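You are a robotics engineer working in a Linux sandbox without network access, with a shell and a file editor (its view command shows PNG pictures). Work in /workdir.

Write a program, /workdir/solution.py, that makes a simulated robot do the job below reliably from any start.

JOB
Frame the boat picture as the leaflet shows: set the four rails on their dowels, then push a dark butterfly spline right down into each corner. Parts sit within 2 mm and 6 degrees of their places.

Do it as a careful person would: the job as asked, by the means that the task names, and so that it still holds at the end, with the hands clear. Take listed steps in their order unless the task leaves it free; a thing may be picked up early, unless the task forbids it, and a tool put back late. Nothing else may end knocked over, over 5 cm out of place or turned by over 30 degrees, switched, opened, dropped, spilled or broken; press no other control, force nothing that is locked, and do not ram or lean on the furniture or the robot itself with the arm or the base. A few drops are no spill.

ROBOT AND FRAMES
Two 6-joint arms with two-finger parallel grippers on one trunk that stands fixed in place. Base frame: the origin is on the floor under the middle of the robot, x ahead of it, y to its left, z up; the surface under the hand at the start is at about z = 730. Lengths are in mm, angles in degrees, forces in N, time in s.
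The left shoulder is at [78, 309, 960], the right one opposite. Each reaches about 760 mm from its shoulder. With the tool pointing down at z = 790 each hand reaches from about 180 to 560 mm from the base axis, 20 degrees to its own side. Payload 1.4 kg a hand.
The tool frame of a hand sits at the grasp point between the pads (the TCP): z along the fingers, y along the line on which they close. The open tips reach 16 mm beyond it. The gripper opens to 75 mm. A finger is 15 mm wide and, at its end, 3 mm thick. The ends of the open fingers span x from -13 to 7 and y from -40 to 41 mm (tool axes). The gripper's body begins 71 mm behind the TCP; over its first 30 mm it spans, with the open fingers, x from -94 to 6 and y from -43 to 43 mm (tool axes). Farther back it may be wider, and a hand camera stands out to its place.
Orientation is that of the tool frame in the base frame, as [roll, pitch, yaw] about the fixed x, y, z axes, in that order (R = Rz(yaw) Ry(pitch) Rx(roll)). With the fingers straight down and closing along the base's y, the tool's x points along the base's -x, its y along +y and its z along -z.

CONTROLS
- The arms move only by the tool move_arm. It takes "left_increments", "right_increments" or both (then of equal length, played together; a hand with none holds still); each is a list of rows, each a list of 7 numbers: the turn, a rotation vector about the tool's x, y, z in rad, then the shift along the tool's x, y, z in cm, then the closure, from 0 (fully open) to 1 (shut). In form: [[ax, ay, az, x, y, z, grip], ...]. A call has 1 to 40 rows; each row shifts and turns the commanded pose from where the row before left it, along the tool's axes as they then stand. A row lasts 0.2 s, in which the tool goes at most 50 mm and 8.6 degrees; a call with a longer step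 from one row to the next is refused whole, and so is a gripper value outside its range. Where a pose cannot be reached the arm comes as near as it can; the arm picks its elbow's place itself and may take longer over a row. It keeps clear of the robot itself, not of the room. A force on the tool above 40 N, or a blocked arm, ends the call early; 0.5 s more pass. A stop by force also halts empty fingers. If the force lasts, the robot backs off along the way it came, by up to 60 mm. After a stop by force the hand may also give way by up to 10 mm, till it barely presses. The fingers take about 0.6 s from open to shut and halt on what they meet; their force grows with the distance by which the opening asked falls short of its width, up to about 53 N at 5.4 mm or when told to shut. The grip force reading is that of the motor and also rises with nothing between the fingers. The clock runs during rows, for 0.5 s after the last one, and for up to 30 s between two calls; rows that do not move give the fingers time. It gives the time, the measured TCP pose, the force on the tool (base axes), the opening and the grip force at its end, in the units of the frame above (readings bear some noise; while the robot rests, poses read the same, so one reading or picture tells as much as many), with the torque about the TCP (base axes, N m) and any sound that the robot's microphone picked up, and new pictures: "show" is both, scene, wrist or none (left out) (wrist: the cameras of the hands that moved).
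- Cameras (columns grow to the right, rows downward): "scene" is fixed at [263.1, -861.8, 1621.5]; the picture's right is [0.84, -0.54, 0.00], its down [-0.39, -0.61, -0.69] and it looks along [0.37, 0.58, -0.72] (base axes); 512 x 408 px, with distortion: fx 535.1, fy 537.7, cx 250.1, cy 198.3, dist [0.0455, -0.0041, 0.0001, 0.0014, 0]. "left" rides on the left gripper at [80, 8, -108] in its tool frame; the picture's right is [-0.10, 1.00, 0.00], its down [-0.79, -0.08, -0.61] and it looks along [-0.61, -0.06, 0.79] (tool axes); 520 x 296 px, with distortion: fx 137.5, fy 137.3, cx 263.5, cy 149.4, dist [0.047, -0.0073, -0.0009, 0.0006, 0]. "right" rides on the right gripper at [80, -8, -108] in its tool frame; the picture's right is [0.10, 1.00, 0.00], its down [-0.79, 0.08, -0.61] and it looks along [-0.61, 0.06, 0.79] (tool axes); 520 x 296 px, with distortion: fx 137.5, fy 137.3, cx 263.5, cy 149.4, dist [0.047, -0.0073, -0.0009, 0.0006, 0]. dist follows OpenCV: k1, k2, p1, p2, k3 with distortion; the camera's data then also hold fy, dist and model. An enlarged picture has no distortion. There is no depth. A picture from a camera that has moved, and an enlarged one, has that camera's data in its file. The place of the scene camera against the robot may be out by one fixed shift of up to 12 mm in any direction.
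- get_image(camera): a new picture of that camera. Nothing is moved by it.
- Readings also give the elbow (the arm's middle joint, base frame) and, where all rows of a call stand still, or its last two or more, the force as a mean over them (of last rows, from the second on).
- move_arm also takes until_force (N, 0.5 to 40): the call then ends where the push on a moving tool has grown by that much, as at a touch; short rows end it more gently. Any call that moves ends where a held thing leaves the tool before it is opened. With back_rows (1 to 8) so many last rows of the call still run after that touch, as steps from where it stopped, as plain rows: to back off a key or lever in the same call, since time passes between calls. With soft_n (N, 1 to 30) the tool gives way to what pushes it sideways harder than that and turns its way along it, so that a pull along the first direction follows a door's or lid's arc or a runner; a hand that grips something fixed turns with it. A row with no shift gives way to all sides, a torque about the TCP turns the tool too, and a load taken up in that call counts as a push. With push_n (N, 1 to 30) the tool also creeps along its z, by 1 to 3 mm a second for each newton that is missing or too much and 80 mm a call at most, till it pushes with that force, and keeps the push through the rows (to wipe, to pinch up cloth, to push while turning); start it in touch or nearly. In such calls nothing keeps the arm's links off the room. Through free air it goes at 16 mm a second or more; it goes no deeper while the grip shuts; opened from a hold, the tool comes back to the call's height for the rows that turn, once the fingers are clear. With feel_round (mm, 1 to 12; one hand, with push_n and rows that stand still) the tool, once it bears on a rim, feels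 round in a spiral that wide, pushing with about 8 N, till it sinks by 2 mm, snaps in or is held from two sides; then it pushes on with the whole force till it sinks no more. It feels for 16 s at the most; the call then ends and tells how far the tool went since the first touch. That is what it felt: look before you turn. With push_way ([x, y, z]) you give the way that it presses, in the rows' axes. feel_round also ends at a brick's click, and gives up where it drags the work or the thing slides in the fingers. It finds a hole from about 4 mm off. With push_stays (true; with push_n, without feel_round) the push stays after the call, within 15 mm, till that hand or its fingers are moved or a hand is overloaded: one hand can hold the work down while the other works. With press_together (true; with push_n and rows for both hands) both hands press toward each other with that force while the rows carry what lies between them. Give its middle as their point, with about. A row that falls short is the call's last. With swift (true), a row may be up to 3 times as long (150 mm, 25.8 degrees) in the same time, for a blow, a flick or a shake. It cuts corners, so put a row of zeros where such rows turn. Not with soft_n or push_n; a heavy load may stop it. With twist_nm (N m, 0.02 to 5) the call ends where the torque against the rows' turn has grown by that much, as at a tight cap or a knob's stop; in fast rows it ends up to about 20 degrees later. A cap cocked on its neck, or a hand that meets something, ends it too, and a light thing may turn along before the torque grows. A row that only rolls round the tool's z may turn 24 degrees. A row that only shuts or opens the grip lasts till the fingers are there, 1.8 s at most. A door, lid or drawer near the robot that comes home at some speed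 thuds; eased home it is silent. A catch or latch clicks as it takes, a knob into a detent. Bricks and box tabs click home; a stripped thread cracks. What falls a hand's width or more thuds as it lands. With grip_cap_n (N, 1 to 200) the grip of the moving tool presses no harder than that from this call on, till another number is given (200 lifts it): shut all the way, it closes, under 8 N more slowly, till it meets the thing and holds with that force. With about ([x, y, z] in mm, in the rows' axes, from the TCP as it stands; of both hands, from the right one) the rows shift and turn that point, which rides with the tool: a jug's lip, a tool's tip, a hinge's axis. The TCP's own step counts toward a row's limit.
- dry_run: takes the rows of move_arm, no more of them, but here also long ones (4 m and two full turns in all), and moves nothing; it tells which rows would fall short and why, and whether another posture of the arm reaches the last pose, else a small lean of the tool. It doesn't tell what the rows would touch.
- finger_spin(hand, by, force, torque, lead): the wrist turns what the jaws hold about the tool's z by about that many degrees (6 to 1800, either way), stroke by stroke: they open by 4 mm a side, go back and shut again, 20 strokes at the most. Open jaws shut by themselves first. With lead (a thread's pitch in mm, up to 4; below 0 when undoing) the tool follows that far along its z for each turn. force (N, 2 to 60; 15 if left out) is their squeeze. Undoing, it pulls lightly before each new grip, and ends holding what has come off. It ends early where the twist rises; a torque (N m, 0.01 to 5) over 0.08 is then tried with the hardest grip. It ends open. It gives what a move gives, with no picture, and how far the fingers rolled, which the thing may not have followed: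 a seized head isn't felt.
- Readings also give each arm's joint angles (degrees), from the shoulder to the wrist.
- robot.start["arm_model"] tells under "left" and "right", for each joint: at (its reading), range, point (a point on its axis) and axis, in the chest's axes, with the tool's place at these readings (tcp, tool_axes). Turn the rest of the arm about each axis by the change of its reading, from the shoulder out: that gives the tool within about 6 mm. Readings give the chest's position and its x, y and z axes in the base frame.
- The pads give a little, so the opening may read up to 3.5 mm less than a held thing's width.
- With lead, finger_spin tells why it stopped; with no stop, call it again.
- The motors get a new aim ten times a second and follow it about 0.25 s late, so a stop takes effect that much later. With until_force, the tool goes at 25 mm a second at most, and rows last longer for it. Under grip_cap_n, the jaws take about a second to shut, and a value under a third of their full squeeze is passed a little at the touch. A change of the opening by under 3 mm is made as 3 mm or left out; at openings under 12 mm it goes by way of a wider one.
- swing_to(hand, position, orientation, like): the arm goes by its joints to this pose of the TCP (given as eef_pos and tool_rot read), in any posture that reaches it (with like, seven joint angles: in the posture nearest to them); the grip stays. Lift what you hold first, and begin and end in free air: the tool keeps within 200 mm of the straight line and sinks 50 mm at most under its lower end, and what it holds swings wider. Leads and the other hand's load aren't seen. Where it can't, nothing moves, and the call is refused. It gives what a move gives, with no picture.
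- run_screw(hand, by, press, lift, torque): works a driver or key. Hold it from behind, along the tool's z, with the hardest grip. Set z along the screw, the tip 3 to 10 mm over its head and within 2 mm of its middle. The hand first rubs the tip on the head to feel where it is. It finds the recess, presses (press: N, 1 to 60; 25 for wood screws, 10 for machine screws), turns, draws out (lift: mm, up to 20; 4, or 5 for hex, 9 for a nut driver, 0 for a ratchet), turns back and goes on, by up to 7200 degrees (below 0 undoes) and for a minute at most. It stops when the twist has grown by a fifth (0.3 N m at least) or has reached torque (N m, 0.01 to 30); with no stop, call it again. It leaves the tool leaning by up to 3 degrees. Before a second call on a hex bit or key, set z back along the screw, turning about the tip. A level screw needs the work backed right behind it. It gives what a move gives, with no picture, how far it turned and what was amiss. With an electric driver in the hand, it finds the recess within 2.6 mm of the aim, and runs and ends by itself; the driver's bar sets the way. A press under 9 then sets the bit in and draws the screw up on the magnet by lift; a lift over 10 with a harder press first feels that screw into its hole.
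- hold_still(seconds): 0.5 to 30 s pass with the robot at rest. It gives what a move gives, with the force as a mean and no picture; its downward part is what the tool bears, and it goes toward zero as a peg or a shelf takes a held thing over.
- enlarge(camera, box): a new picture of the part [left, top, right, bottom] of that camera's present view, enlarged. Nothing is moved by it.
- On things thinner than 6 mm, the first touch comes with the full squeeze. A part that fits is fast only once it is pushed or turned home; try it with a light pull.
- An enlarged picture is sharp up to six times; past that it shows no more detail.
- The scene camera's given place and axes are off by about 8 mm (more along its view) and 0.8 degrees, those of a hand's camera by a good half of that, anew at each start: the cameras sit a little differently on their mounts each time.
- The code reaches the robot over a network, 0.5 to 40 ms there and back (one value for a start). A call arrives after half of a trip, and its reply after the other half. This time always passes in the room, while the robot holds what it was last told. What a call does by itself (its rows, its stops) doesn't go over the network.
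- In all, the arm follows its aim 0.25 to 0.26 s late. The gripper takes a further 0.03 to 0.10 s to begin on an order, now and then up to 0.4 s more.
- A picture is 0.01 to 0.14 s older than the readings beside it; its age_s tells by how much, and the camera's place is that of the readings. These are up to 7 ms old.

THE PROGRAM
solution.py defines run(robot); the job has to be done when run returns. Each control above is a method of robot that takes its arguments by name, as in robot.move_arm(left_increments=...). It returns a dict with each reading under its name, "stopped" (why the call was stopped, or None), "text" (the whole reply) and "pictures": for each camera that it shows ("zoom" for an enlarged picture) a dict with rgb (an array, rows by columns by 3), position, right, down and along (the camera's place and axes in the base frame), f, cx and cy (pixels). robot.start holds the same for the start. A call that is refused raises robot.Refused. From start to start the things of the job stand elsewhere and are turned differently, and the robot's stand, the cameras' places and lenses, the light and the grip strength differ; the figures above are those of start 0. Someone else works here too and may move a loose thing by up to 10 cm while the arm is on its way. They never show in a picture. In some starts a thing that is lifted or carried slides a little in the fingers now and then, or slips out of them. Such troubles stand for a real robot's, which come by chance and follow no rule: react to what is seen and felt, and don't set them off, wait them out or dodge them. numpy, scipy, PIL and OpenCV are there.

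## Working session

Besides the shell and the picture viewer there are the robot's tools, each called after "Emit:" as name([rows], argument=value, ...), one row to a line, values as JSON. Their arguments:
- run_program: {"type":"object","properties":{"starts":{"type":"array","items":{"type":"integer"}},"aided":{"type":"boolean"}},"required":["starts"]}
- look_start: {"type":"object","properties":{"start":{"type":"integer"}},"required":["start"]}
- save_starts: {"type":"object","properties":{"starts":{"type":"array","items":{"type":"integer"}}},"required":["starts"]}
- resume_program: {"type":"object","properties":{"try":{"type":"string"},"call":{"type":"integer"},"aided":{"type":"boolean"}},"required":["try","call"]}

Start 0 reads:
t: 0.0
left_eef_pos: [279.6, 428.7, 998.4]
left_tool_rot: [179.8, -0.6, -179.5]
left_contact_force: [0.3, 0.3, -0.4]
left_wrist_torque: [0.01, 0.0, -0.04]
left_gripper_width: 75.0
left_finger_force: 0.1
left_joint angles: [-25.9, 5.1, 0.0, 95.2, 80.2, 90.4, -25.4]
left_elbow: [99.0, 319.1, 1223.0]
right_eef_pos: [292.8, -161.0, 1025.2]
right_tool_rot: [179.5, 0.1, -179.5]
right_contact_force: [-0.5, 0.9, 0.4]
right_wrist_torque: [0.01, 0.0, 0.03]
right_gripper_width: 75.0
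right_finger_force: 0.0
right_joint angles: [26.5, 8.7, 0.0, 84.8, 86.1, 89.6, 26.0]
right_elbow: [114.1, -273.1, 1221.0]
chest position: [0.2, 0.1, 959.8]
chest axes: [[1.0, -0.0004, 0.0], [0.0004, 1.0, 0.0], [0.0, 0.0, 1.0]]
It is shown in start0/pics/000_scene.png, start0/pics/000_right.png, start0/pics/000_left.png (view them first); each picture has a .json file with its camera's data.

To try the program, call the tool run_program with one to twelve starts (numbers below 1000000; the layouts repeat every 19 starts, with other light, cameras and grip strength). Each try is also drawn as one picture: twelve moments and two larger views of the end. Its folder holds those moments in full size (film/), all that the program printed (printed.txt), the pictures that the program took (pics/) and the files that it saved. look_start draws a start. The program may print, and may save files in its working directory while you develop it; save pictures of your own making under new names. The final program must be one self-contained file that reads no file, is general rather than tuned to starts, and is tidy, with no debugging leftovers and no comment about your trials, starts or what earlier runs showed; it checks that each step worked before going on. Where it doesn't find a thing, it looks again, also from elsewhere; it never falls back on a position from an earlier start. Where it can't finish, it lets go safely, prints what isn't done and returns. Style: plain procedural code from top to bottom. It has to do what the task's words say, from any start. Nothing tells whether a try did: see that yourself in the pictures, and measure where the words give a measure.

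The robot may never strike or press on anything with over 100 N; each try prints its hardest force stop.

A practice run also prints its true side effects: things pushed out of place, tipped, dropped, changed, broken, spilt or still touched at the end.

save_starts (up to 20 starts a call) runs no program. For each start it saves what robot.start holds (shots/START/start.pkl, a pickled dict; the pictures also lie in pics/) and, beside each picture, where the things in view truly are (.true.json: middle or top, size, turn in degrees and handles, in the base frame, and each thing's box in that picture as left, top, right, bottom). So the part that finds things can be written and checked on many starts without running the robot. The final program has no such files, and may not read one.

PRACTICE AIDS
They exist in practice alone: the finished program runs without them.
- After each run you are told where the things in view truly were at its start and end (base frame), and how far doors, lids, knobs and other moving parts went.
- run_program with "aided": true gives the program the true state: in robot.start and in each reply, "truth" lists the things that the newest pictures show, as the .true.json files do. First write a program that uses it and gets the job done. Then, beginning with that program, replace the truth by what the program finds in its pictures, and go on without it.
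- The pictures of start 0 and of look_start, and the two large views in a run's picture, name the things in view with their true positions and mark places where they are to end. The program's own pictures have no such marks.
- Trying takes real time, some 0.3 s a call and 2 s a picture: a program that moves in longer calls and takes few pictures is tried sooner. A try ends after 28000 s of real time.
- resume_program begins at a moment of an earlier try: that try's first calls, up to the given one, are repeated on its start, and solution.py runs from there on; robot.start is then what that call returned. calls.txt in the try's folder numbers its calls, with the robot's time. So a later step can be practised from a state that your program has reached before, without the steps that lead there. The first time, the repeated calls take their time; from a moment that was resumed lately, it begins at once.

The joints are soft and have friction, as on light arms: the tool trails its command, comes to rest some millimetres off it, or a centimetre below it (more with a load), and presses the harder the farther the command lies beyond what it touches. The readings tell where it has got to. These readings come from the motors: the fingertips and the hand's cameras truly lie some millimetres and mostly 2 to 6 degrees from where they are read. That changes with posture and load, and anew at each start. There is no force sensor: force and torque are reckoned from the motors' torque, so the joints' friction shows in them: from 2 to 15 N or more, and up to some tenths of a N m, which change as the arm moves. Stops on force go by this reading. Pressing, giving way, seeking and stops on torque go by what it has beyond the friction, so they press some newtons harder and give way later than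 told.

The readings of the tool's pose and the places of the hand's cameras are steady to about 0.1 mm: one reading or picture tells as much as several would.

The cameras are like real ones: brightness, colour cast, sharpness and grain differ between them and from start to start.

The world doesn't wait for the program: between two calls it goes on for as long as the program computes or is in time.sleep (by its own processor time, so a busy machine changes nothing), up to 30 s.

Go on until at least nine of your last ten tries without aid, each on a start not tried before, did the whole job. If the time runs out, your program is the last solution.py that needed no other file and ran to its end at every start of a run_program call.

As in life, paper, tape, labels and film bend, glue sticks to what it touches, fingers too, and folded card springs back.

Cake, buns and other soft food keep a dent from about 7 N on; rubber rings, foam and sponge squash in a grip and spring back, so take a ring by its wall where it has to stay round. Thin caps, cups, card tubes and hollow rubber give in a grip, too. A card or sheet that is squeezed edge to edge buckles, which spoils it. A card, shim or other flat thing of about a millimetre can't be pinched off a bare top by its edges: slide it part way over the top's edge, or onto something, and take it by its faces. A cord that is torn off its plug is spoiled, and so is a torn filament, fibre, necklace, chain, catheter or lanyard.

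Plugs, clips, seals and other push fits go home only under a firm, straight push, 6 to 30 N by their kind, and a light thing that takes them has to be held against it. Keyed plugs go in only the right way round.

```bash
cd /workdir; ls -laR . | head -60; cat start0/pics/*.json; nproc; free -g; python3 -V
```

```text
.:
total 16
drwxr-xr-x  4 agent agent 4096 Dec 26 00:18 .
drwxr-xr-x 22 root  root  4096 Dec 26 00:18 ..
drwxr-xr-x  2 agent agent 4096 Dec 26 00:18 pics
drwxr-xr-x  3 agent agent 4096 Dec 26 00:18 start0

./pics:
total 8
drwxr-xr-x 2 agent agent 4096 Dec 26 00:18 .
drwxr-xr-x 4 agent agent 4096 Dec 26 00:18 ..

./start0:
total 12
drwxr-xr-x 3 agent agent 4096 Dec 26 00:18 .
drwxr-xr-x 4 agent agent 4096 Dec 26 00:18 ..
drwxr-xr-x 2 agent agent 4096 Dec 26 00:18 pics

./start0/pics:
total 800
drwxr-xr-x 2 agent agent   4096 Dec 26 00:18 .
drwxr-xr-x 3 agent agent   4096 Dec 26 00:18 ..
-rw-r--r-- 1 agent agent    274 Jan  1  1970 000_left.json
-rw-r--r-- 1 agent agent 220909 Jan  1  1970 000_left.png
-rw-r--r-- 1 agent agent    274 Jan  1  1970 000_right.json
-rw-r--r-- 1 agent agent 227952 Jan  1  1970 000_right.png
-rw-r--r-- 1 agent agent    272 Jan  1  1970 000_scene.json
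-rw-r--r-- 1 agent agent 344991 Jan  1  1970 000_scene.png
{"position": [200.8, 436.2, 1107.2], "right": [0.0889, 0.9961, 0.001], "down": [0.7944, -0.0715, 0.6032], "along": [0.6009, -0.0528, -0.7976], "f": 137.5, "cx": 263.5, "cy": 149.4, "fy": 137.3, "dist": [0.047, -0.0073, -0.0009, 0.0006, 0], "model": "radial", "age_s": 0.043}{"position": [213.0, -170.6, 1132.8], "right": [-0.107, 0.9942, 0.0089], "down": [0.7857, 0.0791, 0.6136], "along": [0.6094, 0.0726, -0.7895], "f": 137.5, "cx": 263.5, "cy": 149.4, "fy": 137.3, "dist": [0.047, -0.0073, -0.0009, 0.0006, 0], "model": "radial", "age_s": 0.021}{"position": [263.1, -861.8, 1621.5], "right": [0.8423, -0.5391, 0.0], "down": [-0.3881, -0.6064, -0.694], "along": [0.3741, 0.5845, -0.72], "f": 535.1, "cx": 250.1, "cy": 198.3, "fy": 537.7, "dist": [0.0455, -0.0041, 0.0001, 0.0014, 0], "model": "radial", "age_s": 0.029}2
               total        used        free      shared  buff/cache   available
Mem:               3           0           3           0           0           3
Swap:              0           0           0
Python 3.13.15
```

View /workdir/start0/pics/000_scene.png

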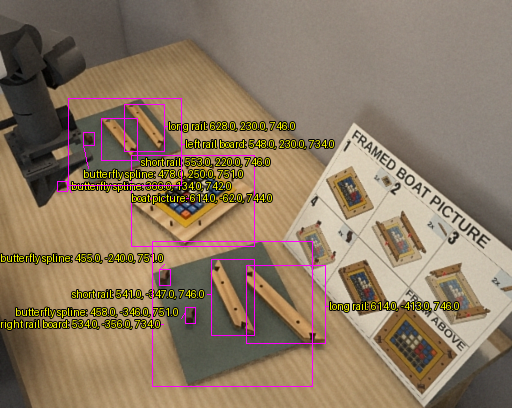

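View /workdir/start0/pics/000_right.png

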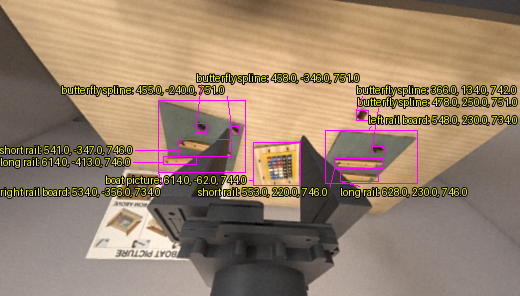

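View /workdir/start0/pics/000_left.png

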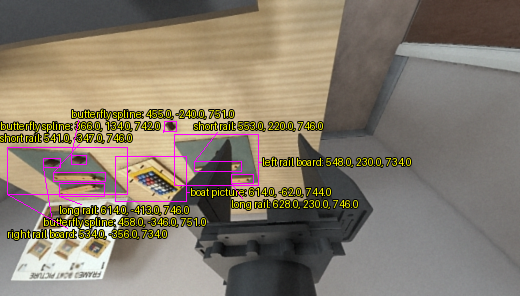

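Emit:
save_starts(starts=[0,1,2,3,4,5,6,7,8,9,10,11,12,13,14,15,16,17,18])

```text
shots/0: start.pkl, pics/000_scene.true.json, pics/000_right.true.json, pics/000_left.true.json
shots/1: start.pkl, pics/000_scene.true.json, pics/000_right.true.json, pics/000_left.true.json
shots/2: start.pkl, pics/000_scene.true.json, pics/000_right.true.json, pics/000_left.true.json
shots/3: start.pkl, pics/000_scene.true.json, pics/000_right.true.json, pics/000_left.true.json
shots/4: start.pkl, pics/000_scene.true.json, pics/000_right.true.json, pics/000_left.true.json
shots/5: start.pkl, pics/000_scene.true.json, pics/000_right.true.json, pics/000_left.true.json
shots/6: start.pkl, pics/000_scene.true.json, pics/000_right.true.json, pics/000_left.true.json
shots/7: start.pkl, pics/000_scene.true.json, pics/000_right.true.json, pics/000_left.true.json
shots/8: start.pkl, pics/000_scene.true.json, pics/000_right.true.json, pics/000_left.true.json
shots/9: start.pkl, pics/000_scene.true.json, pics/000_right.true.json, pics/000_left.true.json
shots/10: start.pkl, pics/000_scene.true.json, pics/000_right.true.json, pics/000_left.true.json
shots/11: start.pkl, pics/000_scene.true.json, pics/000_right.true.json, pics/000_left.true.json
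shots/12: start.pkl, pics/000_scene.true.json, pics/000_right.true.json, pics/000_left.true.json
shots/13: start.pkl, pics/000_scene.true.json, pics/000_right.true.json, pics/000_left.true.json
shots/14: start.pkl, pics/000_scene.true.json, pics/000_right.true.json, pics/000_left.true.json
shots/15: start.pkl, pics/000_scene.true.json, pics/000_right.true.json, pics/000_left.true.json
shots/16: start.pkl, pics/000_scene.true.json, pics/000_right.true.json, pics/000_left.true.json
shots/17: start.pkl, pics/000_scene.true.json, pics/000_right.true.json, pics/000_left.true.json
shots/18: start.pkl, pics/000_scene.true.json, pics/000_right.true.json, pics/000_left.true.json
```

```bash
cd /workdir; ls -R shots | head -40; cat shots/0/pics/*scene.true.json; python3 -c "
import pickle
d=pickle.load(open('shots/0/start.pkl','rb'))
for k,v in d.items():
    if k!='pictures': print(k,':',v)
for k,v in d['pictures'].items():
    print(k,{a:(b if a!='rgb' else b.shape) for a,b in v.items()})
"; pip list 2>/dev/null
```

```text
shots:
0
1
10
11
12
13
14
15
16
17
18
2
3
4
5
6
7
8
9

shots/0:
pics
start.pkl

shots/0/pics:
000_left.json
000_left.png
000_left.true.json
000_right.json
000_right.png
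000_right.true.json
000_scene.json
000_scene.png
000_scene.true.json

shots/1:
pics
start.pkl

{"time_s": 0.0, "things": [{"name": "boat picture", "centre": [614.0, -62.0, 744.0], "size": [220.0, 182.0, 28.0], "yaw": -165.0, "tilt": 0, "foot_top_z": [730.0, 758.0], "box": [131, 155, 254, 246]}, {"name": "long rail", "centre": [628.0, 230.0, 746.0], "size": [218.0, 28.0, 14.0], "yaw": -90.0, "tilt": 0, "foot_top_z": [739.0, 753.0], "box": [124, 104, 164, 151]}, {"name": "short rail", "centre": [553.0, 220.0, 746.0], "size": [180.0, 28.0, 14.0], "yaw": -87.0, "tilt": 0, "foot_top_z": [739.0, 753.0], "box": [101, 118, 137, 160]}, {"name": "butterfly spline", "centre": [478.0, 250.0, 751.0], "size": [22.0, 13.0, 24.0], "yaw": -80.0, "tilt": 0, "foot_top_z": [739.0, 763.0], "box": [83, 132, 94, 145]}, {"name": "butterfly spline", "centre": [366.0, 134.0, 742.0], "size": [22.0, 13.0, 24.0], "yaw": 4.0, "tilt": 0, "foot_top_z": [730.0, 754.0], "box": [57, 181, 67, 191]}, {"name": "long rail", "centre": [614.0, -413.0, 746.0], "size": [218.0, 28.0, 14.0], "yaw": 98.0, "tilt": 0, "foot_top_z": [739.0, 753.0], "box": [246, 265, 325, 343]}, {"name": "short rail", "centre": [541.0, -347.0, 746.0], "size": [180.0, 28.0, 14.0], "yaw": 82.0, "tilt": 0, "foot_top_z": [739.0, 753.0], "box": [211, 259, 254, 335]}, {"name": "butterfly spline", "centre": [455.0, -240.0, 751.0], "size": [22.0, 13.0, 24.0], "yaw": 49.0, "tilt": 0, "foot_top_z": [739.0, 763.0], "box": [159, 269, 170, 285]}, {"name": "butterfly spline", "centre": [458.0, -346.0, 751.0], "size": [22.0, 13.0, 24.0], "yaw": -131.0, "tilt": 0, "foot_top_z": [739.0, 763.0], "box": [185, 307, 195, 323]}, {"name": "left rail board", "centre": [548.0, 230.0, 734.0], "size": [250.0, 240.0, 9.0], "yaw": -90.0, "tilt": 0, "foot_top_z": [730.0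, 739.0], "box": [68, 98, 181, 185]}, {"name": "right rail board", "centre": [534.0, -356.0, 734.0], "size": [250.0, 240.0, 9.0], "yaw": -101.0, "tilt": 0, "foot_top_z": [730.0, 739.0], "box": [152, 241, 312, 386]}]}stopped : None
text : t: 0.0
left_eef_pos: [279.6, 428.7, 998.4]
left_tool_rot: [179.8, -0.6, -179.5]
left_contact_force: [0.3, 0.3, -0.4]
left_wrist_torque: [0.01, 0.0, -0.04]
left_gripper_width: 75.0
left_finger_force: 0.1
left_joint angles: [-25.9, 5.1, 0.0, 95.2, 80.2, 90.4, -25.4]
left_elbow: [99.0, 319.1, 1223.0]
right_eef_pos: [292.8, -161.0, 1025.2]
right_tool_rot: [179.5, 0.1, -179.5]
right_contact_force: [-0.5, 0.9, 0.4]
right_wrist_torque: [0.01, 0.0, 0.03]
right_gripper_width: 75.0
right_finger_force: 0.0
right_joint angles: [26.5, 8.7, 0.0, 84.8, 86.1, 89.6, 26.0]
right_elbow: [114.1, -273.1, 1221.0]
chest position: [0.2, 0.1, 959.8]
chest axes: [[1.0, -0.0004, 0.0], [0.0004, 1.0, 0.0], [0.0, 0.0, 1.0]]
t : 0.0
left_eef_pos : [279.6, 428.7, 998.4]
left_tool_rot : [179.8, -0.6, -179.5]
left_contact_force : [0.3, 0.3, -0.4]
left_wrist_torque : [0.01, 0.0, -0.04]
left_gripper_width : 75.0
left_finger_force : 0.1
left_joint angles : [-25.9, 5.1, 0.0, 95.2, 80.2, 90.4, -25.4]
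left_elbow : [99.0, 319.1, 1223.0]
right_eef_pos : [292.8, -161.0, 1025.2]
right_tool_rot : [179.5, 0.1, -179.5]
right_contact_force : [-0.5, 0.9, 0.4]
right_wrist_torque : [0.01, 0.0, 0.03]
right_gripper_width : 75.0
right_finger_force : 0.0
right_joint angles : [26.5, 8.7, 0.0, 84.8, 86.1, 89.6, 26.0]
right_elbow : [114.1, -273.1, 1221.0]
chest position : [0.2, 0.1, 959.8]
chest axes : [[1.0, -0.0004, 0.0], [0.0004, 1.0, 0.0], [0.0, 0.0, 1.0]]
arm_model : {'left': {'at': [-25.92, 5.12, 0.0, 95.17, 80.17, 90.38, -25.43], 'range': [[-148.0, 173.0], [-88.0, 118.0], [0.0, 0.0], [2.0, 175.0], [-88.0, 88.0], [2.0, 178.0], [-118.0, 118.0]], 'point': [[60.0, 300.0, -40.9], [78.0, 308.7, 0.0], [78.0, 308.7, 0.0], [99.2, 319.0, 262.9], [325.6, 429.0, 278.3], [360.6, 446.1, 203.9], [324.7, 428.9, 169.0]], 'axis': [[0.0, 0.0, -1.0], [-0.437, 0.8994, 0.0], [0.0, 0.0, 0.0], [-0.437, 0.8994, 0.0], [-0.437, 0.8994, 0.0], [0.8994, 0.437, -0.0079], [0.01, -0.0025, 0.9999]], 'slides': [False, False, False, False, False, False, False], 'tcp': [279.4, 428.9, 38.4], 'tool_axes': [[-0.9999, -0.0084, 0.01], [-0.0083, 1.0, 0.0026], [-0.01, 0.0025, -0.9999]]}, 'right': {'at': [26.53, 8.74, 0.0, 84.79, 86.1, 89.58, 26.0], 'range': [[-148.0, 173.0], [-88.0, 118.0], [0.0, 0.0], [2.0, 175.0], [-88.0, 88.0], [2.0, 178.0], [-118.0, 118.0]], 'point': [[60.0, -300.0, -40.9], [77.9, -291.0, 0.0], [77.9, -291.0, 0.0], [113.8, -273.1, 260.9], [335.9, -162.2, 305.7], [371.7, -144.4, 232.0], [336.4, -161.7, 196.4]], 'axis': [[0.0, 0.0, 1.0], [-0.4467, 0.8947, 0.0], [0.0, 0.0, 0.0], [-0.4467, 0.8947, 0.0], [-0.4467, 0.8947, 0.0], [-0.8947, -0.4467, -0.0064], [0.0025, 0.0094, -1.0]], 'slides': [False, False, False, False, False, False, False], 'tcp': [292.7, -160.9, 65.3], 'tool_axes': [[-1.0, -0.0093, -0.0026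], [-0.0093, 0.9999, 0.0094], [0.0025, 0.0094, -1.0]]}}
scene {'position': array([ 263.1, -861.8, 1621.5]), 'right': array([ 0.8423, -0.5391,  0.    ]), 'down': array([-0.3881, -0.6064, -0.694 ]), 'along': array([ 0.3741,  0.5845, -0.72  ]), 'f': 535.1, 'cx': 250.1, 'cy': 198.3, 'fy': 537.7, 'dist': array([ 0.0455, -0.0041,  0.0001,  0.0014,  0.    ]), 'model': 'radial', 'age_s': 0.029, 'rgb': (408, 512, 3)}
right {'position': array([ 213. , -170.6, 1132.8]), 'right': array([-0.107 ,  0.9942,  0.0089]), 'down': array([0.7857, 0.0791, 0.6136]), 'along': array([ 0.6094,  0.0726, -0.7895]), 'f': 137.5, 'cx': 263.5, 'cy': 149.4, 'fy': 137.3, 'dist': array([ 0.047 , -0.0073, -0.0009,  0.0006,  0.    ]), 'model': 'radial', 'age_s': 0.021, 'rgb': (296, 520, 3)}
left {'position': array([ 200.8,  436.2, 1107.2]), 'right': array([0.0889, 0.9961, 0.001 ]), 'down': array([ 0.7944, -0.0715,  0.6032]), 'along': array([ 0.6009, -0.0528, -0.7976]), 'f': 137.5, 'cx': 263.5, 'cy': 149.4, 'fy': 137.3, 'dist': array([ 0.047 , -0.0073, -0.0009,  0.0006,  0.    ]), 'model': 'radial', 'age_s': 0.043, 'rgb': (296, 520, 3)}
```

```bash
cd /workdir; cat > dump.py <<'E'
import json,pickle,sys
import numpy as np
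for s in range(19):
    t=json.load(open(f'shots/{s}/pics/000_scene.true.json'))
    d=pickle.load(open(f'shots/{s}/start.pkl','rb'))
    print('start',s,d['left_eef_pos'],d['right_eef_pos'],d['chest position'],d['pictures']['scene']['position'],d['pictures']['scene']['along'],d['pictures']['scene']['f'],d['pictures']['left']['f'],d['pictures']['right']['f'])
    for th in t['things']:
        print('    ',th['name'],th['centre'],th['size'],th['yaw'],th['tilt'],{k:v for k,v in th.items() if k not in('name','centre','size','yaw','tilt','box','foot_top_z')})
E
python3 dump.py; python3 -c "
import cv2,scipy,numpy,PIL;print(cv2.__version__,scipy.__version__,numpy.__version__,PIL.__version__)
import matplotlib"; which gcc g++ cc
```

```text
start 0 [279.6, 428.7, 998.4] [292.8, -161.0, 1025.2] [0.2, 0.1, 959.8] [ 263.1 -861.8 1621.5] [ 0.3741  0.5845 -0.72  ] 535.1 137.5 137.5
     boat picture [614.0, -62.0, 744.0] [220.0, 182.0, 28.0] -165.0 0 {}
     long rail [628.0, 230.0, 746.0] [218.0, 28.0, 14.0] -90.0 0 {}
     short rail [553.0, 220.0, 746.0] [180.0, 28.0, 14.0] -87.0 0 {}
     butterfly spline [478.0, 250.0, 751.0] [22.0, 13.0, 24.0] -80.0 0 {}
     butterfly spline [366.0, 134.0, 742.0] [22.0, 13.0, 24.0] 4.0 0 {}
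     long rail [614.0, -413.0, 746.0] [218.0, 28.0, 14.0] 98.0 0 {}
     short rail [541.0, -347.0, 746.0] [180.0, 28.0, 14.0] 82.0 0 {}
     butterfly spline [455.0, -240.0, 751.0] [22.0, 13.0, 24.0] 49.0 0 {}
     butterfly spline [458.0, -346.0, 751.0] [22.0, 13.0, 24.0] -131.0 0 {}
     left rail board [548.0, 230.0, 734.0] [250.0, 240.0, 9.0] -90.0 0 {}
     right rail board [534.0, -356.0, 734.0] [250.0, 240.0, 9.0] -101.0 0 {}
start 1 [246.1, 471.2, 1011.1] [323.5, -87.8, 953.8] [-0.1, 0.2, 960.1] [-127.2  873.9 1077.9] [ 0.7116 -0.6743 -0.1973] 526.2 137.5 137.5
     boat picture [552.0, 42.0, 744.0] [220.0, 182.0, 28.0] 86.0 0 {}
     long rail [665.0, 442.0, 744.0] [218.0, 28.0, 14.0] -59.0 8 {}
     short rail [538.0, 368.0, 746.0] [180.0, 28.0, 14.0] -86.0 0 {}
     butterfly spline [463.0, 397.0, 751.0] [22.0, 13.0, 24.0] -79.0 0 {}
     butterfly spline [415.0, 333.0, 751.0] [22.0, 13.0, 24.0] 113.0 0 {}
     long rail [661.0, -296.0, 744.0] [218.0, 28.0, 14.0] 103.0 11 {}
     short rail [518.0, -257.0, 746.0] [180.0, 28.0, 14.0] -92.0 0 {}
     butterfly spline [440.0, -154.0, 751.0] [22.0, 13.0, 24.0] 65.0 0 {}
     butterfly spline [447.0, -318.0, 751.0] [22.0, 13.0, 24.0] -171.0 0 {}
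     right rail board [530.0, -264.0, 734.0] [250.0, 240.0, 9.0] -89.0 0 {}
     left rail board [533.0, 378.0, 734.0] [250.0, 240.0, 9.0] -89.0 0 {}
start 2 [297.5, 559.0, 953.1] [352.9, -486.5, 953.0] [0.0, 0.1, 960.0] [  75.7   14.  2194.6] [ 0.3085 -0.0312 -0.9507] 552.8 137.5 137.5
     boat picture [714.0, 91.0, 744.0] [220.0, 182.0, 28.0] -84.0 0 {}
     long rail [694.0, 408.0, 745.0] [218.0, 28.0, 14.0] 75.0 17 {}
     short rail [569.0, 378.0, 746.0] [180.0, 28.0, 14.0] -95.0 0 {}
     butterfly spline [499.0, 419.0, 751.0] [22.0, 13.0, 24.0] -88.0 0 {}
     butterfly spline [482.0, 302.0, 751.0] [22.0, 13.0, 24.0] -62.0 0 {}
     long rail [646.0, -264.0, 746.0] [218.0, 28.0, 14.0] -64.0 0 {}
     short rail [548.0, -194.0, 746.0] [180.0, 28.0, 14.0] -88.0 0 {}
     butterfly spline [463.0, -168.0, 751.0] [22.0, 13.0, 24.0] -51.0 0 {}
     butterfly spline [465.0, -217.0, 751.0] [22.0, 13.0, 24.0] -75.0 0 {}
     left rail board [566.0, 389.0, 734.0] [250.0, 240.0, 9.0] -98.0 0 {}
     right rail board [560.0, -217.0, 734.0] [250.0, 240.0, 9.0] -93.0 0 {}
start 3 [263.1, 589.1, 952.6] [293.3, -405.3, 952.0] [0.0, -0.1, 959.8] [ -10.4 -776.7 1082.3] [ 0.6068  0.7678 -0.2057] 551.9 137.5 137.5
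     boat picture [535.0, 149.0, 744.0] [220.0, 182.0, 28.0] -101.0 0 {}
     long rail [659.0, 471.0, 744.0] [218.0, 28.0, 14.0] -131.0 7 {}
     short rail [512.0, 447.0, 746.0] [180.0, 28.0, 14.0] 77.0 0 {}
     butterfly spline [454.0, 484.0, 751.0] [22.0, 13.0, 24.0] -85.0 0 {}
     butterfly spline [414.0, 396.0, 751.0] [22.0, 13.0, 24.0] -91.0 0 {}
     long rail [618.0, -203.0, 746.0] [218.0, 28.0, 14.0] 75.0 0 {}
     short rail [548.0, -174.0, 746.0] [180.0, 28.0, 14.0] 78.0 0 {}
     butterfly spline [409.0, -4.0, 742.0] [22.0, 13.0, 24.0] -44.0 0 {}
     butterfly spline [468.0, -183.0, 751.0] [22.0, 13.0, 24.0] -20.0 0 {}
     left rail board [522.0, 457.0, 734.0] [250.0, 240.0, 9.0] -95.0 0 {}
     right rail board [541.0, -182.0, 734.0] [250.0, 240.0, 9.0] -105.0 0 {}
start 4 [363.7, 207.9, 953.7] [323.1, -84.5, 954.0] [0.1, -0.1, 960.0] [ 100.8 -840.5 1142.4] [ 0.4849  0.8272 -0.2841] 491.5 137.5 137.5
     boat picture [611.0, 89.0, 744.0] [220.0, 182.0, 28.0] 10.0 0 {}
     long rail [628.0, 380.0, 746.0] [218.0, 28.0, 14.0] -90.0 0 {}
     short rail [519.0, 384.0, 746.0] [180.0, 28.0, 14.0] -93.0 0 {}
     butterfly spline [478.0, 400.0, 751.0] [22.0, 13.0, 24.0] -80.0 0 {}
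     butterfly spline [382.0, 316.0, 742.0] [22.0, 13.0, 24.0] -53.0 0 {}
     long rail [625.0, -233.0, 746.0] [218.0, 28.0, 14.0] 95.0 0 {}
     short rail [550.0, -229.0, 746.0] [180.0, 28.0, 14.0] 98.0 0 {}
     butterfly spline [355.0, -117.0, 742.0] [22.0, 13.0, 24.0] -74.0 0 {}
     butterfly spline [478.0, -265.0, 751.0] [22.0, 13.0, 24.0] 0.0 0 {}
     left rail board [548.0, 380.0, 734.0] [250.0, 240.0, 9.0] -90.0 0 {}
     right rail board [546.0, -240.0, 734.0] [250.0, 240.0, 9.0] -85.0 0 {}
start 5 [355.1, 176.6, 952.7] [260.0, -87.4, 1011.1] [0.2, -0.1, 960.1] [ 322.2 -727.8 1686.7] [ 0.2801  0.5172 -0.8087] 552.8 137.5 137.5
     boat picture [516.0, 19.0, 744.0] [220.0, 182.0, 28.0] -90.0 0 {}
     long rail [646.0, 333.0, 746.0] [218.0, 28.0, 14.0] 59.0 0 {}
     short rail [488.0, 391.0, 746.0] [180.0, 28.0, 14.0] -173.0 0 {}
     butterfly spline [437.0, 295.0, 751.0] [22.0, 13.0, 24.0] -23.0 0 {}
     butterfly spline [416.0, 203.0, 751.0] [22.0, 13.0, 24.0] 46.0 0 {}
     long rail [604.0, -277.0, 746.0] [218.0, 28.0, 14.0] 90.0 0 {}
     short rail [529.0, -267.0, 746.0] [180.0, 28.0, 14.0] 93.0 0 {}
     butterfly spline [424.0, -181.0, 751.0] [22.0, 13.0, 24.0] 69.0 0 {}
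     butterfly spline [454.0, -297.0, 751.0] [22.0, 13.0, 24.0] -5.0 0 {}
     left rail board [523.0, 297.0, 734.0] [250.0, 240.0, 9.0] -96.0 0 {}
     right rail board [524.0, -277.0, 734.0] [250.0, 240.0, 9.0] -90.0 0 {}
start 6 [350.4, 181.7, 953.7] [317.6, -105.3, 954.0] [0.1, 0.1, 959.8] [ 110.1 -787.3 1480.8] [ 0.4915  0.6381 -0.5927] 537.6 137.5 137.5
     boat picture [579.0, 69.0, 744.0] [220.0, 182.0, 28.0] 80.0 0 {}
     long rail [597.0, 433.0, 746.0] [218.0, 28.0, 14.0] -1.0 0 {}
     short rail [493.0, 290.0, 746.0] [180.0, 28.0, 14.0] -33.0 0 {}
     butterfly spline [463.0, 388.0, 751.0] [22.0, 13.0, 24.0] -79.0 0 {}
     butterfly spline [388.0, 238.0, 742.0] [22.0, 13.0, 24.0] -92.0 0 {}
     long rail [629.0, -258.0, 746.0] [218.0, 28.0, 14.0] 78.0 0 {}
     short rail [544.0, -257.0, 746.0] [180.0, 28.0, 14.0] 77.0 0 {}
     butterfly spline [457.0, -143.0, 751.0] [22.0, 13.0, 24.0] -170.0 0 {}
     butterfly spline [464.0, -266.0, 751.0] [22.0, 13.0, 24.0] -21.0 0 {}
     left rail board [534.0, 370.0, 734.0] [250.0, 240.0, 9.0] -89.0 0 {}
     right rail board [537.0, -265.0, 734.0] [250.0, 240.0, 9.0] -106.0 0 {}
start 7 [284.3, 570.7, 948.4] [362.1, -471.7, 951.1] [0.2, 0.1, 959.8] [  80.9  102.7 2199.9] [ 0.2864 -0.069  -0.9556] 543.0 137.5 137.5
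     boat picture [501.0, 116.0, 744.0] [220.0, 182.0, 28.0] -165.0 0 {}
     long rail [604.0, 444.0, 746.0] [218.0, 28.0, 14.0] 82.0 0 {}
     short rail [534.0, 393.0, 746.0] [180.0, 28.0, 14.0] -77.0 0 {}
     butterfly spline [455.0, 410.0, 751.0] [22.0, 13.0, 24.0] -70.0 0 {}
     butterfly spline [455.0, 315.0, 751.0] [22.0, 13.0, 24.0] -141.0 0 {}
     long rail [628.0, -190.0, 746.0] [218.0, 28.0, 14.0] 90.0 0 {}
     short rail [558.0, -202.0, 746.0] [180.0, 28.0, 14.0] -82.0 0 {}
     butterfly spline [409.0, -91.0, 736.0] [22.0, 13.0, 24.0] -93.0 90 {}
     butterfly spline [479.0, -185.0, 751.0] [22.0, 13.0, 24.0] 179.0 0 {}
     left rail board [528.0, 402.0, 734.0] [250.0, 240.0, 9.0] -80.0 0 {}
     right rail board [548.0, -190.0, 734.0] [250.0, 240.0, 9.0] -90.0 0 {}
start 8 [322.0, 96.0, 953.5] [351.1, -182.0, 953.7] [0.1, -0.0, 959.9] [ -81.8  544.5 1978.8] [ 0.4394 -0.4021 -0.8033] 552.8 137.5 137.5
     boat picture [622.0, 4.0, 744.0] [220.0, 182.0, 28.0] -38.0 0 {}
     long rail [615.0, 299.0, 746.0] [218.0, 28.0, 14.0] -103.0 0 {}
     short rail [532.0, 329.0, 746.0] [180.0, 28.0, 14.0] 89.0 0 {}
     butterfly spline [473.0, 353.0, 751.0] [22.0, 13.0, 24.0] -93.0 0 {}
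     butterfly spline [423.0, 255.0, 751.0] [22.0, 13.0, 24.0] 4.0 0 {}
     long rail [602.0, -362.0, 746.0] [218.0, 28.0, 14.0] 60.0 0 {}
     short rail [512.0, -288.0, 746.0] [180.0, 28.0, 14.0] 90.0 0 {}
     butterfly spline [425.0, -251.0, 751.0] [22.0, 13.0, 24.0] -146.0 0 {}
     butterfly spline [431.0, -351.0, 751.0] [22.0, 13.0, 24.0] -111.0 0 {}
     right rail board [507.0, -298.0, 734.0] [250.0, 240.0, 9.0] -93.0 0 {}
     left rail board [537.0, 317.0, 734.0] [250.0, 240.0, 9.0] -103.0 0 {}
start 9 [323.4, 527.7, 952.9] [311.9, -123.1, 953.6] [0.1, -0.2, 960.0] [ 394.1 -915.1 1232.2] [ 0.162   0.8896 -0.427 ] 526.0 137.5 137.5
     boat picture [610.0, 62.0, 744.0] [220.0, 182.0, 28.0] -5.0 0 {}
     long rail [620.0, 342.0, 746.0] [218.0, 28.0, 14.0] -84.0 0 {}
     short rail [547.0, 325.0, 746.0] [180.0, 28.0, 14.0] -81.0 0 {}
     butterfly spline [473.0, 328.0, 751.0] [22.0, 13.0, 24.0] -26.0 0 {}
     butterfly spline [412.0, 205.0, 736.0] [22.0, 13.0, 24.0] -92.0 90 {}
     long rail [611.0, -311.0, 746.0] [218.0, 28.0, 14.0] -79.0 0 {}
     short rail [506.0, -314.0, 746.0] [180.0, 28.0, 14.0] 98.0 0 {}
     butterfly spline [429.0, -147.0, 751.0] [22.0, 13.0, 24.0] -142.0 0 {}
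     butterfly spline [445.0, -300.0, 751.0] [22.0, 13.0, 24.0] -21.0 0 {}
     right rail board [521.0, -263.0, 734.0] [250.0, 240.0, 9.0] -92.0 0 {}
     left rail board [541.0, 334.0, 734.0] [250.0, 240.0, 9.0] -84.0 0 {}
start 10 [317.8, 537.6, 953.7] [265.7, -450.1, 995.0] [-0.0, 0.1, 959.9] [ 285.7 -613.7 1686.7] [ 0.2659  0.5352 -0.8018] 460.4 137.5 137.5
     boat picture [533.0, 29.0, 744.0] [220.0, 182.0, 28.0] 154.0 0 {}
     long rail [669.0, 407.0, 746.0] [218.0, 28.0, 14.0] 51.0 6 {}
     short rail [554.0, 322.0, 746.0] [180.0, 28.0, 14.0] -86.0 0 {}
     butterfly spline [460.0, 413.0, 751.0] [22.0, 13.0, 24.0] 161.0 0 {}
     butterfly spline [472.0, 286.0, 751.0] [22.0, 13.0, 24.0] -36.0 0 {}
     long rail [655.0, -287.0, 746.0] [218.0, 28.0, 14.0] -70.0 0 {}
     short rail [547.0, -247.0, 746.0] [180.0, 28.0, 14.0] 93.0 0 {}
     butterfly spline [412.0, -140.0, 741.0] [22.0, 13.0, 24.0] 84.0 59 {}
     butterfly spline [472.0, -277.0, 751.0] [22.0, 13.0, 24.0] -5.0 0 {}
     left rail board [548.0, 332.0, 734.0] [250.0, 240.0, 9.0] -89.0 0 {}
     right rail board [542.0, -257.0, 734.0] [250.0, 240.0, 9.0] -90.0 0 {}
start 11 [244.0, 481.6, 1018.6] [309.2, -125.3, 1008.7] [0.0, 0.0, 960.1] [  21.3 -806.7 1231.3] [ 0.606   0.7033 -0.3717] 535.7 137.5 137.5
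     boat picture [630.0, 65.0, 744.0] [220.0, 182.0, 28.0] 17.0 0 {}
     long rail [668.0, 417.0, 745.0] [218.0, 28.0, 14.0] -64.0 7 {}
     short rail [535.0, 384.0, 746.0] [180.0, 28.0, 14.0] -96.0 0 {}
     butterfly spline [464.0, 464.0, 751.0] [22.0, 13.0, 24.0] 63.0 0 {}
     butterfly spline [445.0, 296.0, 751.0] [22.0, 13.0, 24.0] 15.0 0 {}
     long rail [615.0, -239.0, 746.0] [218.0, 28.0, 14.0] 77.0 0 {}
     short rail [531.0, -260.0, 746.0] [180.0, 28.0, 14.0] 71.0 0 {}
     butterfly spline [416.0, -68.0, 741.0] [22.0, 13.0, 24.0] -111.0 90 {}
     butterfly spline [464.0, -226.0, 751.0] [22.0, 13.0, 24.0] -18.0 0 {}
     right rail board [537.0, -222.0, 734.0] [250.0, 240.0, 9.0] -103.0 0 {}
     left rail board [531.0, 394.0, 734.0] [250.0, 240.0, 9.0] -99.0 0 {}
start 12 [321.4, 529.8, 954.9] [314.6, -116.0, 986.8] [0.1, -0.0, 959.9] [ -30.8  836.5 1246.6] [ 0.5925 -0.7091 -0.3822] 552.8 137.5 137.5
     boat picture [612.0, -2.0, 744.0] [220.0, 182.0, 28.0] -161.0 0 {}
     long rail [656.0, 335.0, 746.0] [218.0, 28.0, 14.0] -90.0 0 {}
     short rail [581.0, 325.0, 746.0] [180.0, 28.0, 14.0] -87.0 0 {}
     butterfly spline [511.0, 411.0, 751.0] [22.0, 13.0, 24.0] -176.0 0 {}
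     butterfly spline [467.0, 297.0, 751.0] [22.0, 13.0, 24.0] 81.0 0 {}
     long rail [656.0, -278.0, 746.0] [218.0, 28.0, 14.0] 89.0 0 {}
     short rail [575.0, -237.0, 746.0] [180.0, 28.0, 14.0] 101.0 0 {}
     butterfly spline [382.0, -104.0, 742.0] [22.0, 13.0, 24.0] 34.0 0 {}
     butterfly spline [410.0, -297.0, 742.0] [22.0, 13.0, 24.0] -13.0 0 {}
     left rail board [576.0, 335.0, 734.0] [250.0, 240.0, 9.0] -90.0 0 {}
     right rail board [576.0, -277.0, 734.0] [250.0, 240.0, 9.0] -91.0 0 {}
start 13 [307.8, 134.7, 981.9] [264.8, -458.3, 994.0] [0.0, 0.0, 959.8] [  -2.4 -823.7 1232.8] [ 0.6087  0.7087 -0.3567] 506.7 137.5 137.5
     boat picture [563.0, 27.0, 744.0] [220.0, 182.0, 28.0] 10.0 0 {}
     long rail [663.0, 367.0, 745.0] [218.0, 28.0, 14.0] -23.0 5 {}
     short rail [538.0, 322.0, 746.0] [180.0, 28.0, 14.0] -76.0 0 {}
     butterfly spline [428.0, 327.0, 751.0] [22.0, 13.0, 24.0] -164.0 0 {}
     butterfly spline [455.0, 194.0, 751.0] [22.0, 13.0, 24.0] -49.0 0 {}
     long rail [617.0, -268.0, 746.0] [218.0, 28.0, 14.0] 77.0 0 {}
     short rail [546.0, -241.0, 746.0] [180.0, 28.0, 14.0] 80.0 0 {}
     butterfly spline [460.0, -133.0, 751.0] [22.0, 13.0, 24.0] 9.0 0 {}
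     butterfly spline [466.0, -254.0, 751.0] [22.0, 13.0, 24.0] -18.0 0 {}
     left rail board [532.0, 331.0, 734.0] [250.0, 240.0, 9.0] -79.0 0 {}
     right rail board [539.0, -250.0, 734.0] [250.0, 240.0, 9.0] -103.0 0 {}
start 14 [249.9, 474.8, 1017.0] [271.1, -451.8, 953.6] [-0.0, -0.1, 959.9] [ 153.8  496.8 1725.4] [ 0.3939 -0.4566 -0.7977] 472.9 137.5 137.5
     boat picture [623.0, 67.0, 744.0] [220.0, 182.0, 28.0] -163.0 0 {}
     long rail [659.0, 377.0, 746.0] [218.0, 28.0, 14.0] -82.0 0 {}
     short rail [549.0, 347.0, 746.0] [180.0, 28.0, 14.0] -93.0 0 {}
     butterfly spline [477.0, 337.0, 751.0] [22.0, 13.0, 24.0] 140.0 0 {}
     butterfly spline [446.0, 250.0, 751.0] [22.0, 13.0, 24.0] -98.0 0 {}
     long rail [625.0, -296.0, 746.0] [218.0, 28.0, 14.0] 119.0 0 {}
     short rail [525.0, -248.0, 746.0] [180.0, 28.0, 14.0] 93.0 0 {}
     butterfly spline [427.0, -180.0, 751.0] [22.0, 13.0, 24.0] 97.0 0 {}
     butterfly spline [450.0, -278.0, 751.0] [22.0, 13.0, 24.0] -5.0 0 {}
     right rail board [520.0, -258.0, 734.0] [250.0, 240.0, 9.0] -90.0 0 {}
     left rail board [545.0, 358.0, 734.0] [250.0, 240.0, 9.0] -96.0 0 {}
start 15 [344.2, 502.2, 953.0] [308.3, -129.0, 953.8] [0.1, -0.0, 959.9] [  -17.8 -1069.5  1731.5] [ 0.4311  0.6549 -0.6207] 552.8 137.5 137.5
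     boat picture [634.0, -48.0, 744.0] [220.0, 182.0, 28.0] 35.0 0 {}
     long rail [641.0, 323.0, 746.0] [218.0, 28.0, 14.0] -69.0 0 {}
     short rail [575.0, 287.0, 746.0] [180.0, 28.0, 14.0] -66.0 0 {}
     butterfly spline [467.0, 367.0, 751.0] [22.0, 13.0, 24.0] -121.0 0 {}
     butterfly spline [477.0, 227.0, 751.0] [22.0, 13.0, 24.0] 51.0 0 {}
     long rail [642.0, -378.0, 746.0] [218.0, 28.0, 14.0] 81.0 0 {}
     short rail [570.0, -356.0, 746.0] [180.0, 28.0, 14.0] 84.0 0 {}
     butterfly spline [417.0, -200.0, 742.0] [22.0, 13.0, 24.0] 175.0 0 {}
     butterfly spline [345.0, -322.0, 742.0] [22.0, 13.0, 24.0] -104.0 0 {}
     left rail board [566.0, 294.0, 734.0] [250.0, 240.0, 9.0] -69.0 0 {}
     right rail board [563.0, -365.0, 734.0] [250.0, 240.0, 9.0] -99.0 0 {}
start 16 [258.6, 467.9, 990.4] [313.7, -115.5, 953.9] [0.1, 0.1, 960.0] [ 183.3 -727.2 1531.8] [ 0.4754  0.5923 -0.6505] 522.0 137.5 137.5
     boat picture [625.0, 35.0, 744.0] [220.0, 182.0, 28.0] -16.0 0 {}
     long rail [648.0, 341.0, 746.0] [218.0, 28.0, 14.0] 76.0 0 {}
     short rail [587.0, 305.0, 746.0] [180.0, 28.0, 14.0] -96.0 0 {}
     butterfly spline [451.0, 399.0, 741.0] [22.0, 13.0, 24.0] -88.0 90 {}
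     butterfly spline [483.0, 241.0, 751.0] [22.0, 13.0, 24.0] 77.0 0 {}
     long rail [678.0, -290.0, 746.0] [218.0, 28.0, 14.0] 90.0 0 {}
     short rail [554.0, -227.0, 746.0] [180.0, 28.0, 14.0] -19.0 0 {}
     butterfly spline [372.0, -156.0, 742.0] [22.0, 13.0, 24.0] 86.0 0 {}
     butterfly spline [528.0, -310.0, 751.0] [22.0, 13.0, 24.0] -5.0 0 {}
     right rail board [598.0, -290.0, 734.0] [250.0, 240.0, 9.0] -90.0 0 {}
     left rail board [583.0, 315.0, 734.0] [250.0, 240.0, 9.0] -99.0 0 {}
start 17 [240.6, 485.8, 1015.5] [277.3, -435.9, 952.9] [0.1, -0.1, 960.1] [-101.3  851.  1197.1] [ 0.6707 -0.666  -0.3265] 552.8 137.5 137.5
     boat picture [552.0, 92.0, 744.0] [220.0, 182.0, 28.0] -150.0 0 {}
     long rail [628.0, 429.0, 746.0] [218.0, 28.0, 14.0] -77.0 0 {}
     short rail [557.0, 402.0, 746.0] [180.0, 28.0, 14.0] -74.0 0 {}
     butterfly spline [477.0, 414.0, 751.0] [22.0, 13.0, 24.0] -67.0 0 {}
     butterfly spline [418.0, 248.0, 742.0] [22.0, 13.0, 24.0] -178.0 0 {}
     long rail [625.0, -188.0, 746.0] [218.0, 28.0, 14.0] 91.0 0 {}
     short rail [552.0, -238.0, 746.0] [180.0, 28.0, 14.0] -77.0 0 {}
     butterfly spline [435.0, -176.0, 751.0] [22.0, 13.0, 24.0] 26.0 0 {}
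     butterfly spline [475.0, -211.0, 751.0] [22.0, 13.0, 24.0] -4.0 0 {}
     right rail board [545.0, -190.0, 734.0] [250.0, 240.0, 9.0] -89.0 0 {}
     left rail board [550.0, 411.0, 734.0] [250.0, 240.0, 9.0] -77.0 0 {}
start 18 [270.5, 447.5, 1008.9] [250.3, -476.3, 994.6] [-0.0, 0.1, 960.0] [ 356.7 -779.2 1595.9] [ 0.2277  0.634  -0.739 ] 447.6 137.5 137.5
     boat picture [693.0, -18.0, 744.0] [220.0, 182.0, 28.0] -88.0 0 {}
     long rail [677.0, 291.0, 746.0] [218.0, 28.0, 14.0] -87.0 0 {}
     short rail [567.0, 291.0, 746.0] [180.0, 28.0, 14.0] -100.0 0 {}
     butterfly spline [434.0, 299.0, 742.0] [22.0, 13.0, 24.0] -65.0 0 {}
     butterfly spline [485.0, 142.0, 742.0] [22.0, 13.0, 24.0] 34.0 0 {}
     long rail [654.0, -383.0, 746.0] [218.0, 28.0, 14.0] -118.0 0 {}
     short rail [592.0, -309.0, 746.0] [180.0, 28.0, 14.0] 80.0 0 {}
     butterfly spline [498.0, -226.0, 751.0] [22.0, 13.0, 24.0] -119.0 0 {}
     butterfly spline [512.0, -322.0, 751.0] [22.0, 13.0, 24.0] -18.0 0 {}
     right rail board [585.0, -318.0, 734.0] [250.0, 240.0, 9.0] -103.0 0 {}
4.12.0 1.16.1 2.3.5 12.3.0Traceback (most recent call last):
  File "<string>", line 3, in <module>
    import matplotlib
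ModuleNotFoundError: No module named 'matplotlib'
which: no gcc in (/usr/local/sbin:/usr/local/bin:/usr/sbin:/usr/bin:/sbin:/bin)
which: no g++ in (/usr/local/sbin:/usr/local/bin:/usr/sbin:/usr/bin:/sbin:/bin)
which: no cc in (/usr/local/sbin:/usr/local/bin:/usr/sbin:/usr/bin:/sbin:/bin)
```

```bash
cd /workdir; mkdir -p v; python3 -c "
import pickle,cv2,numpy as np
ims=[pickle.load(open(f'shots/{s}/start.pkl','rb'))['pictures']['scene']['rgb'] for s in range(19)]
ims.append(ims[0]*0)
for k,(a,b) in enumerate([(0,12),(12,20)]):
    x=ims[a:b]
    rows=[np.hstack(x[i:i+4]) for i in range(0,len(x),4)]
    cv2.imwrite(f'v/scenes{k}.png',np.vstack(rows)[...,::-1])
"
```

```text
(no output)
```

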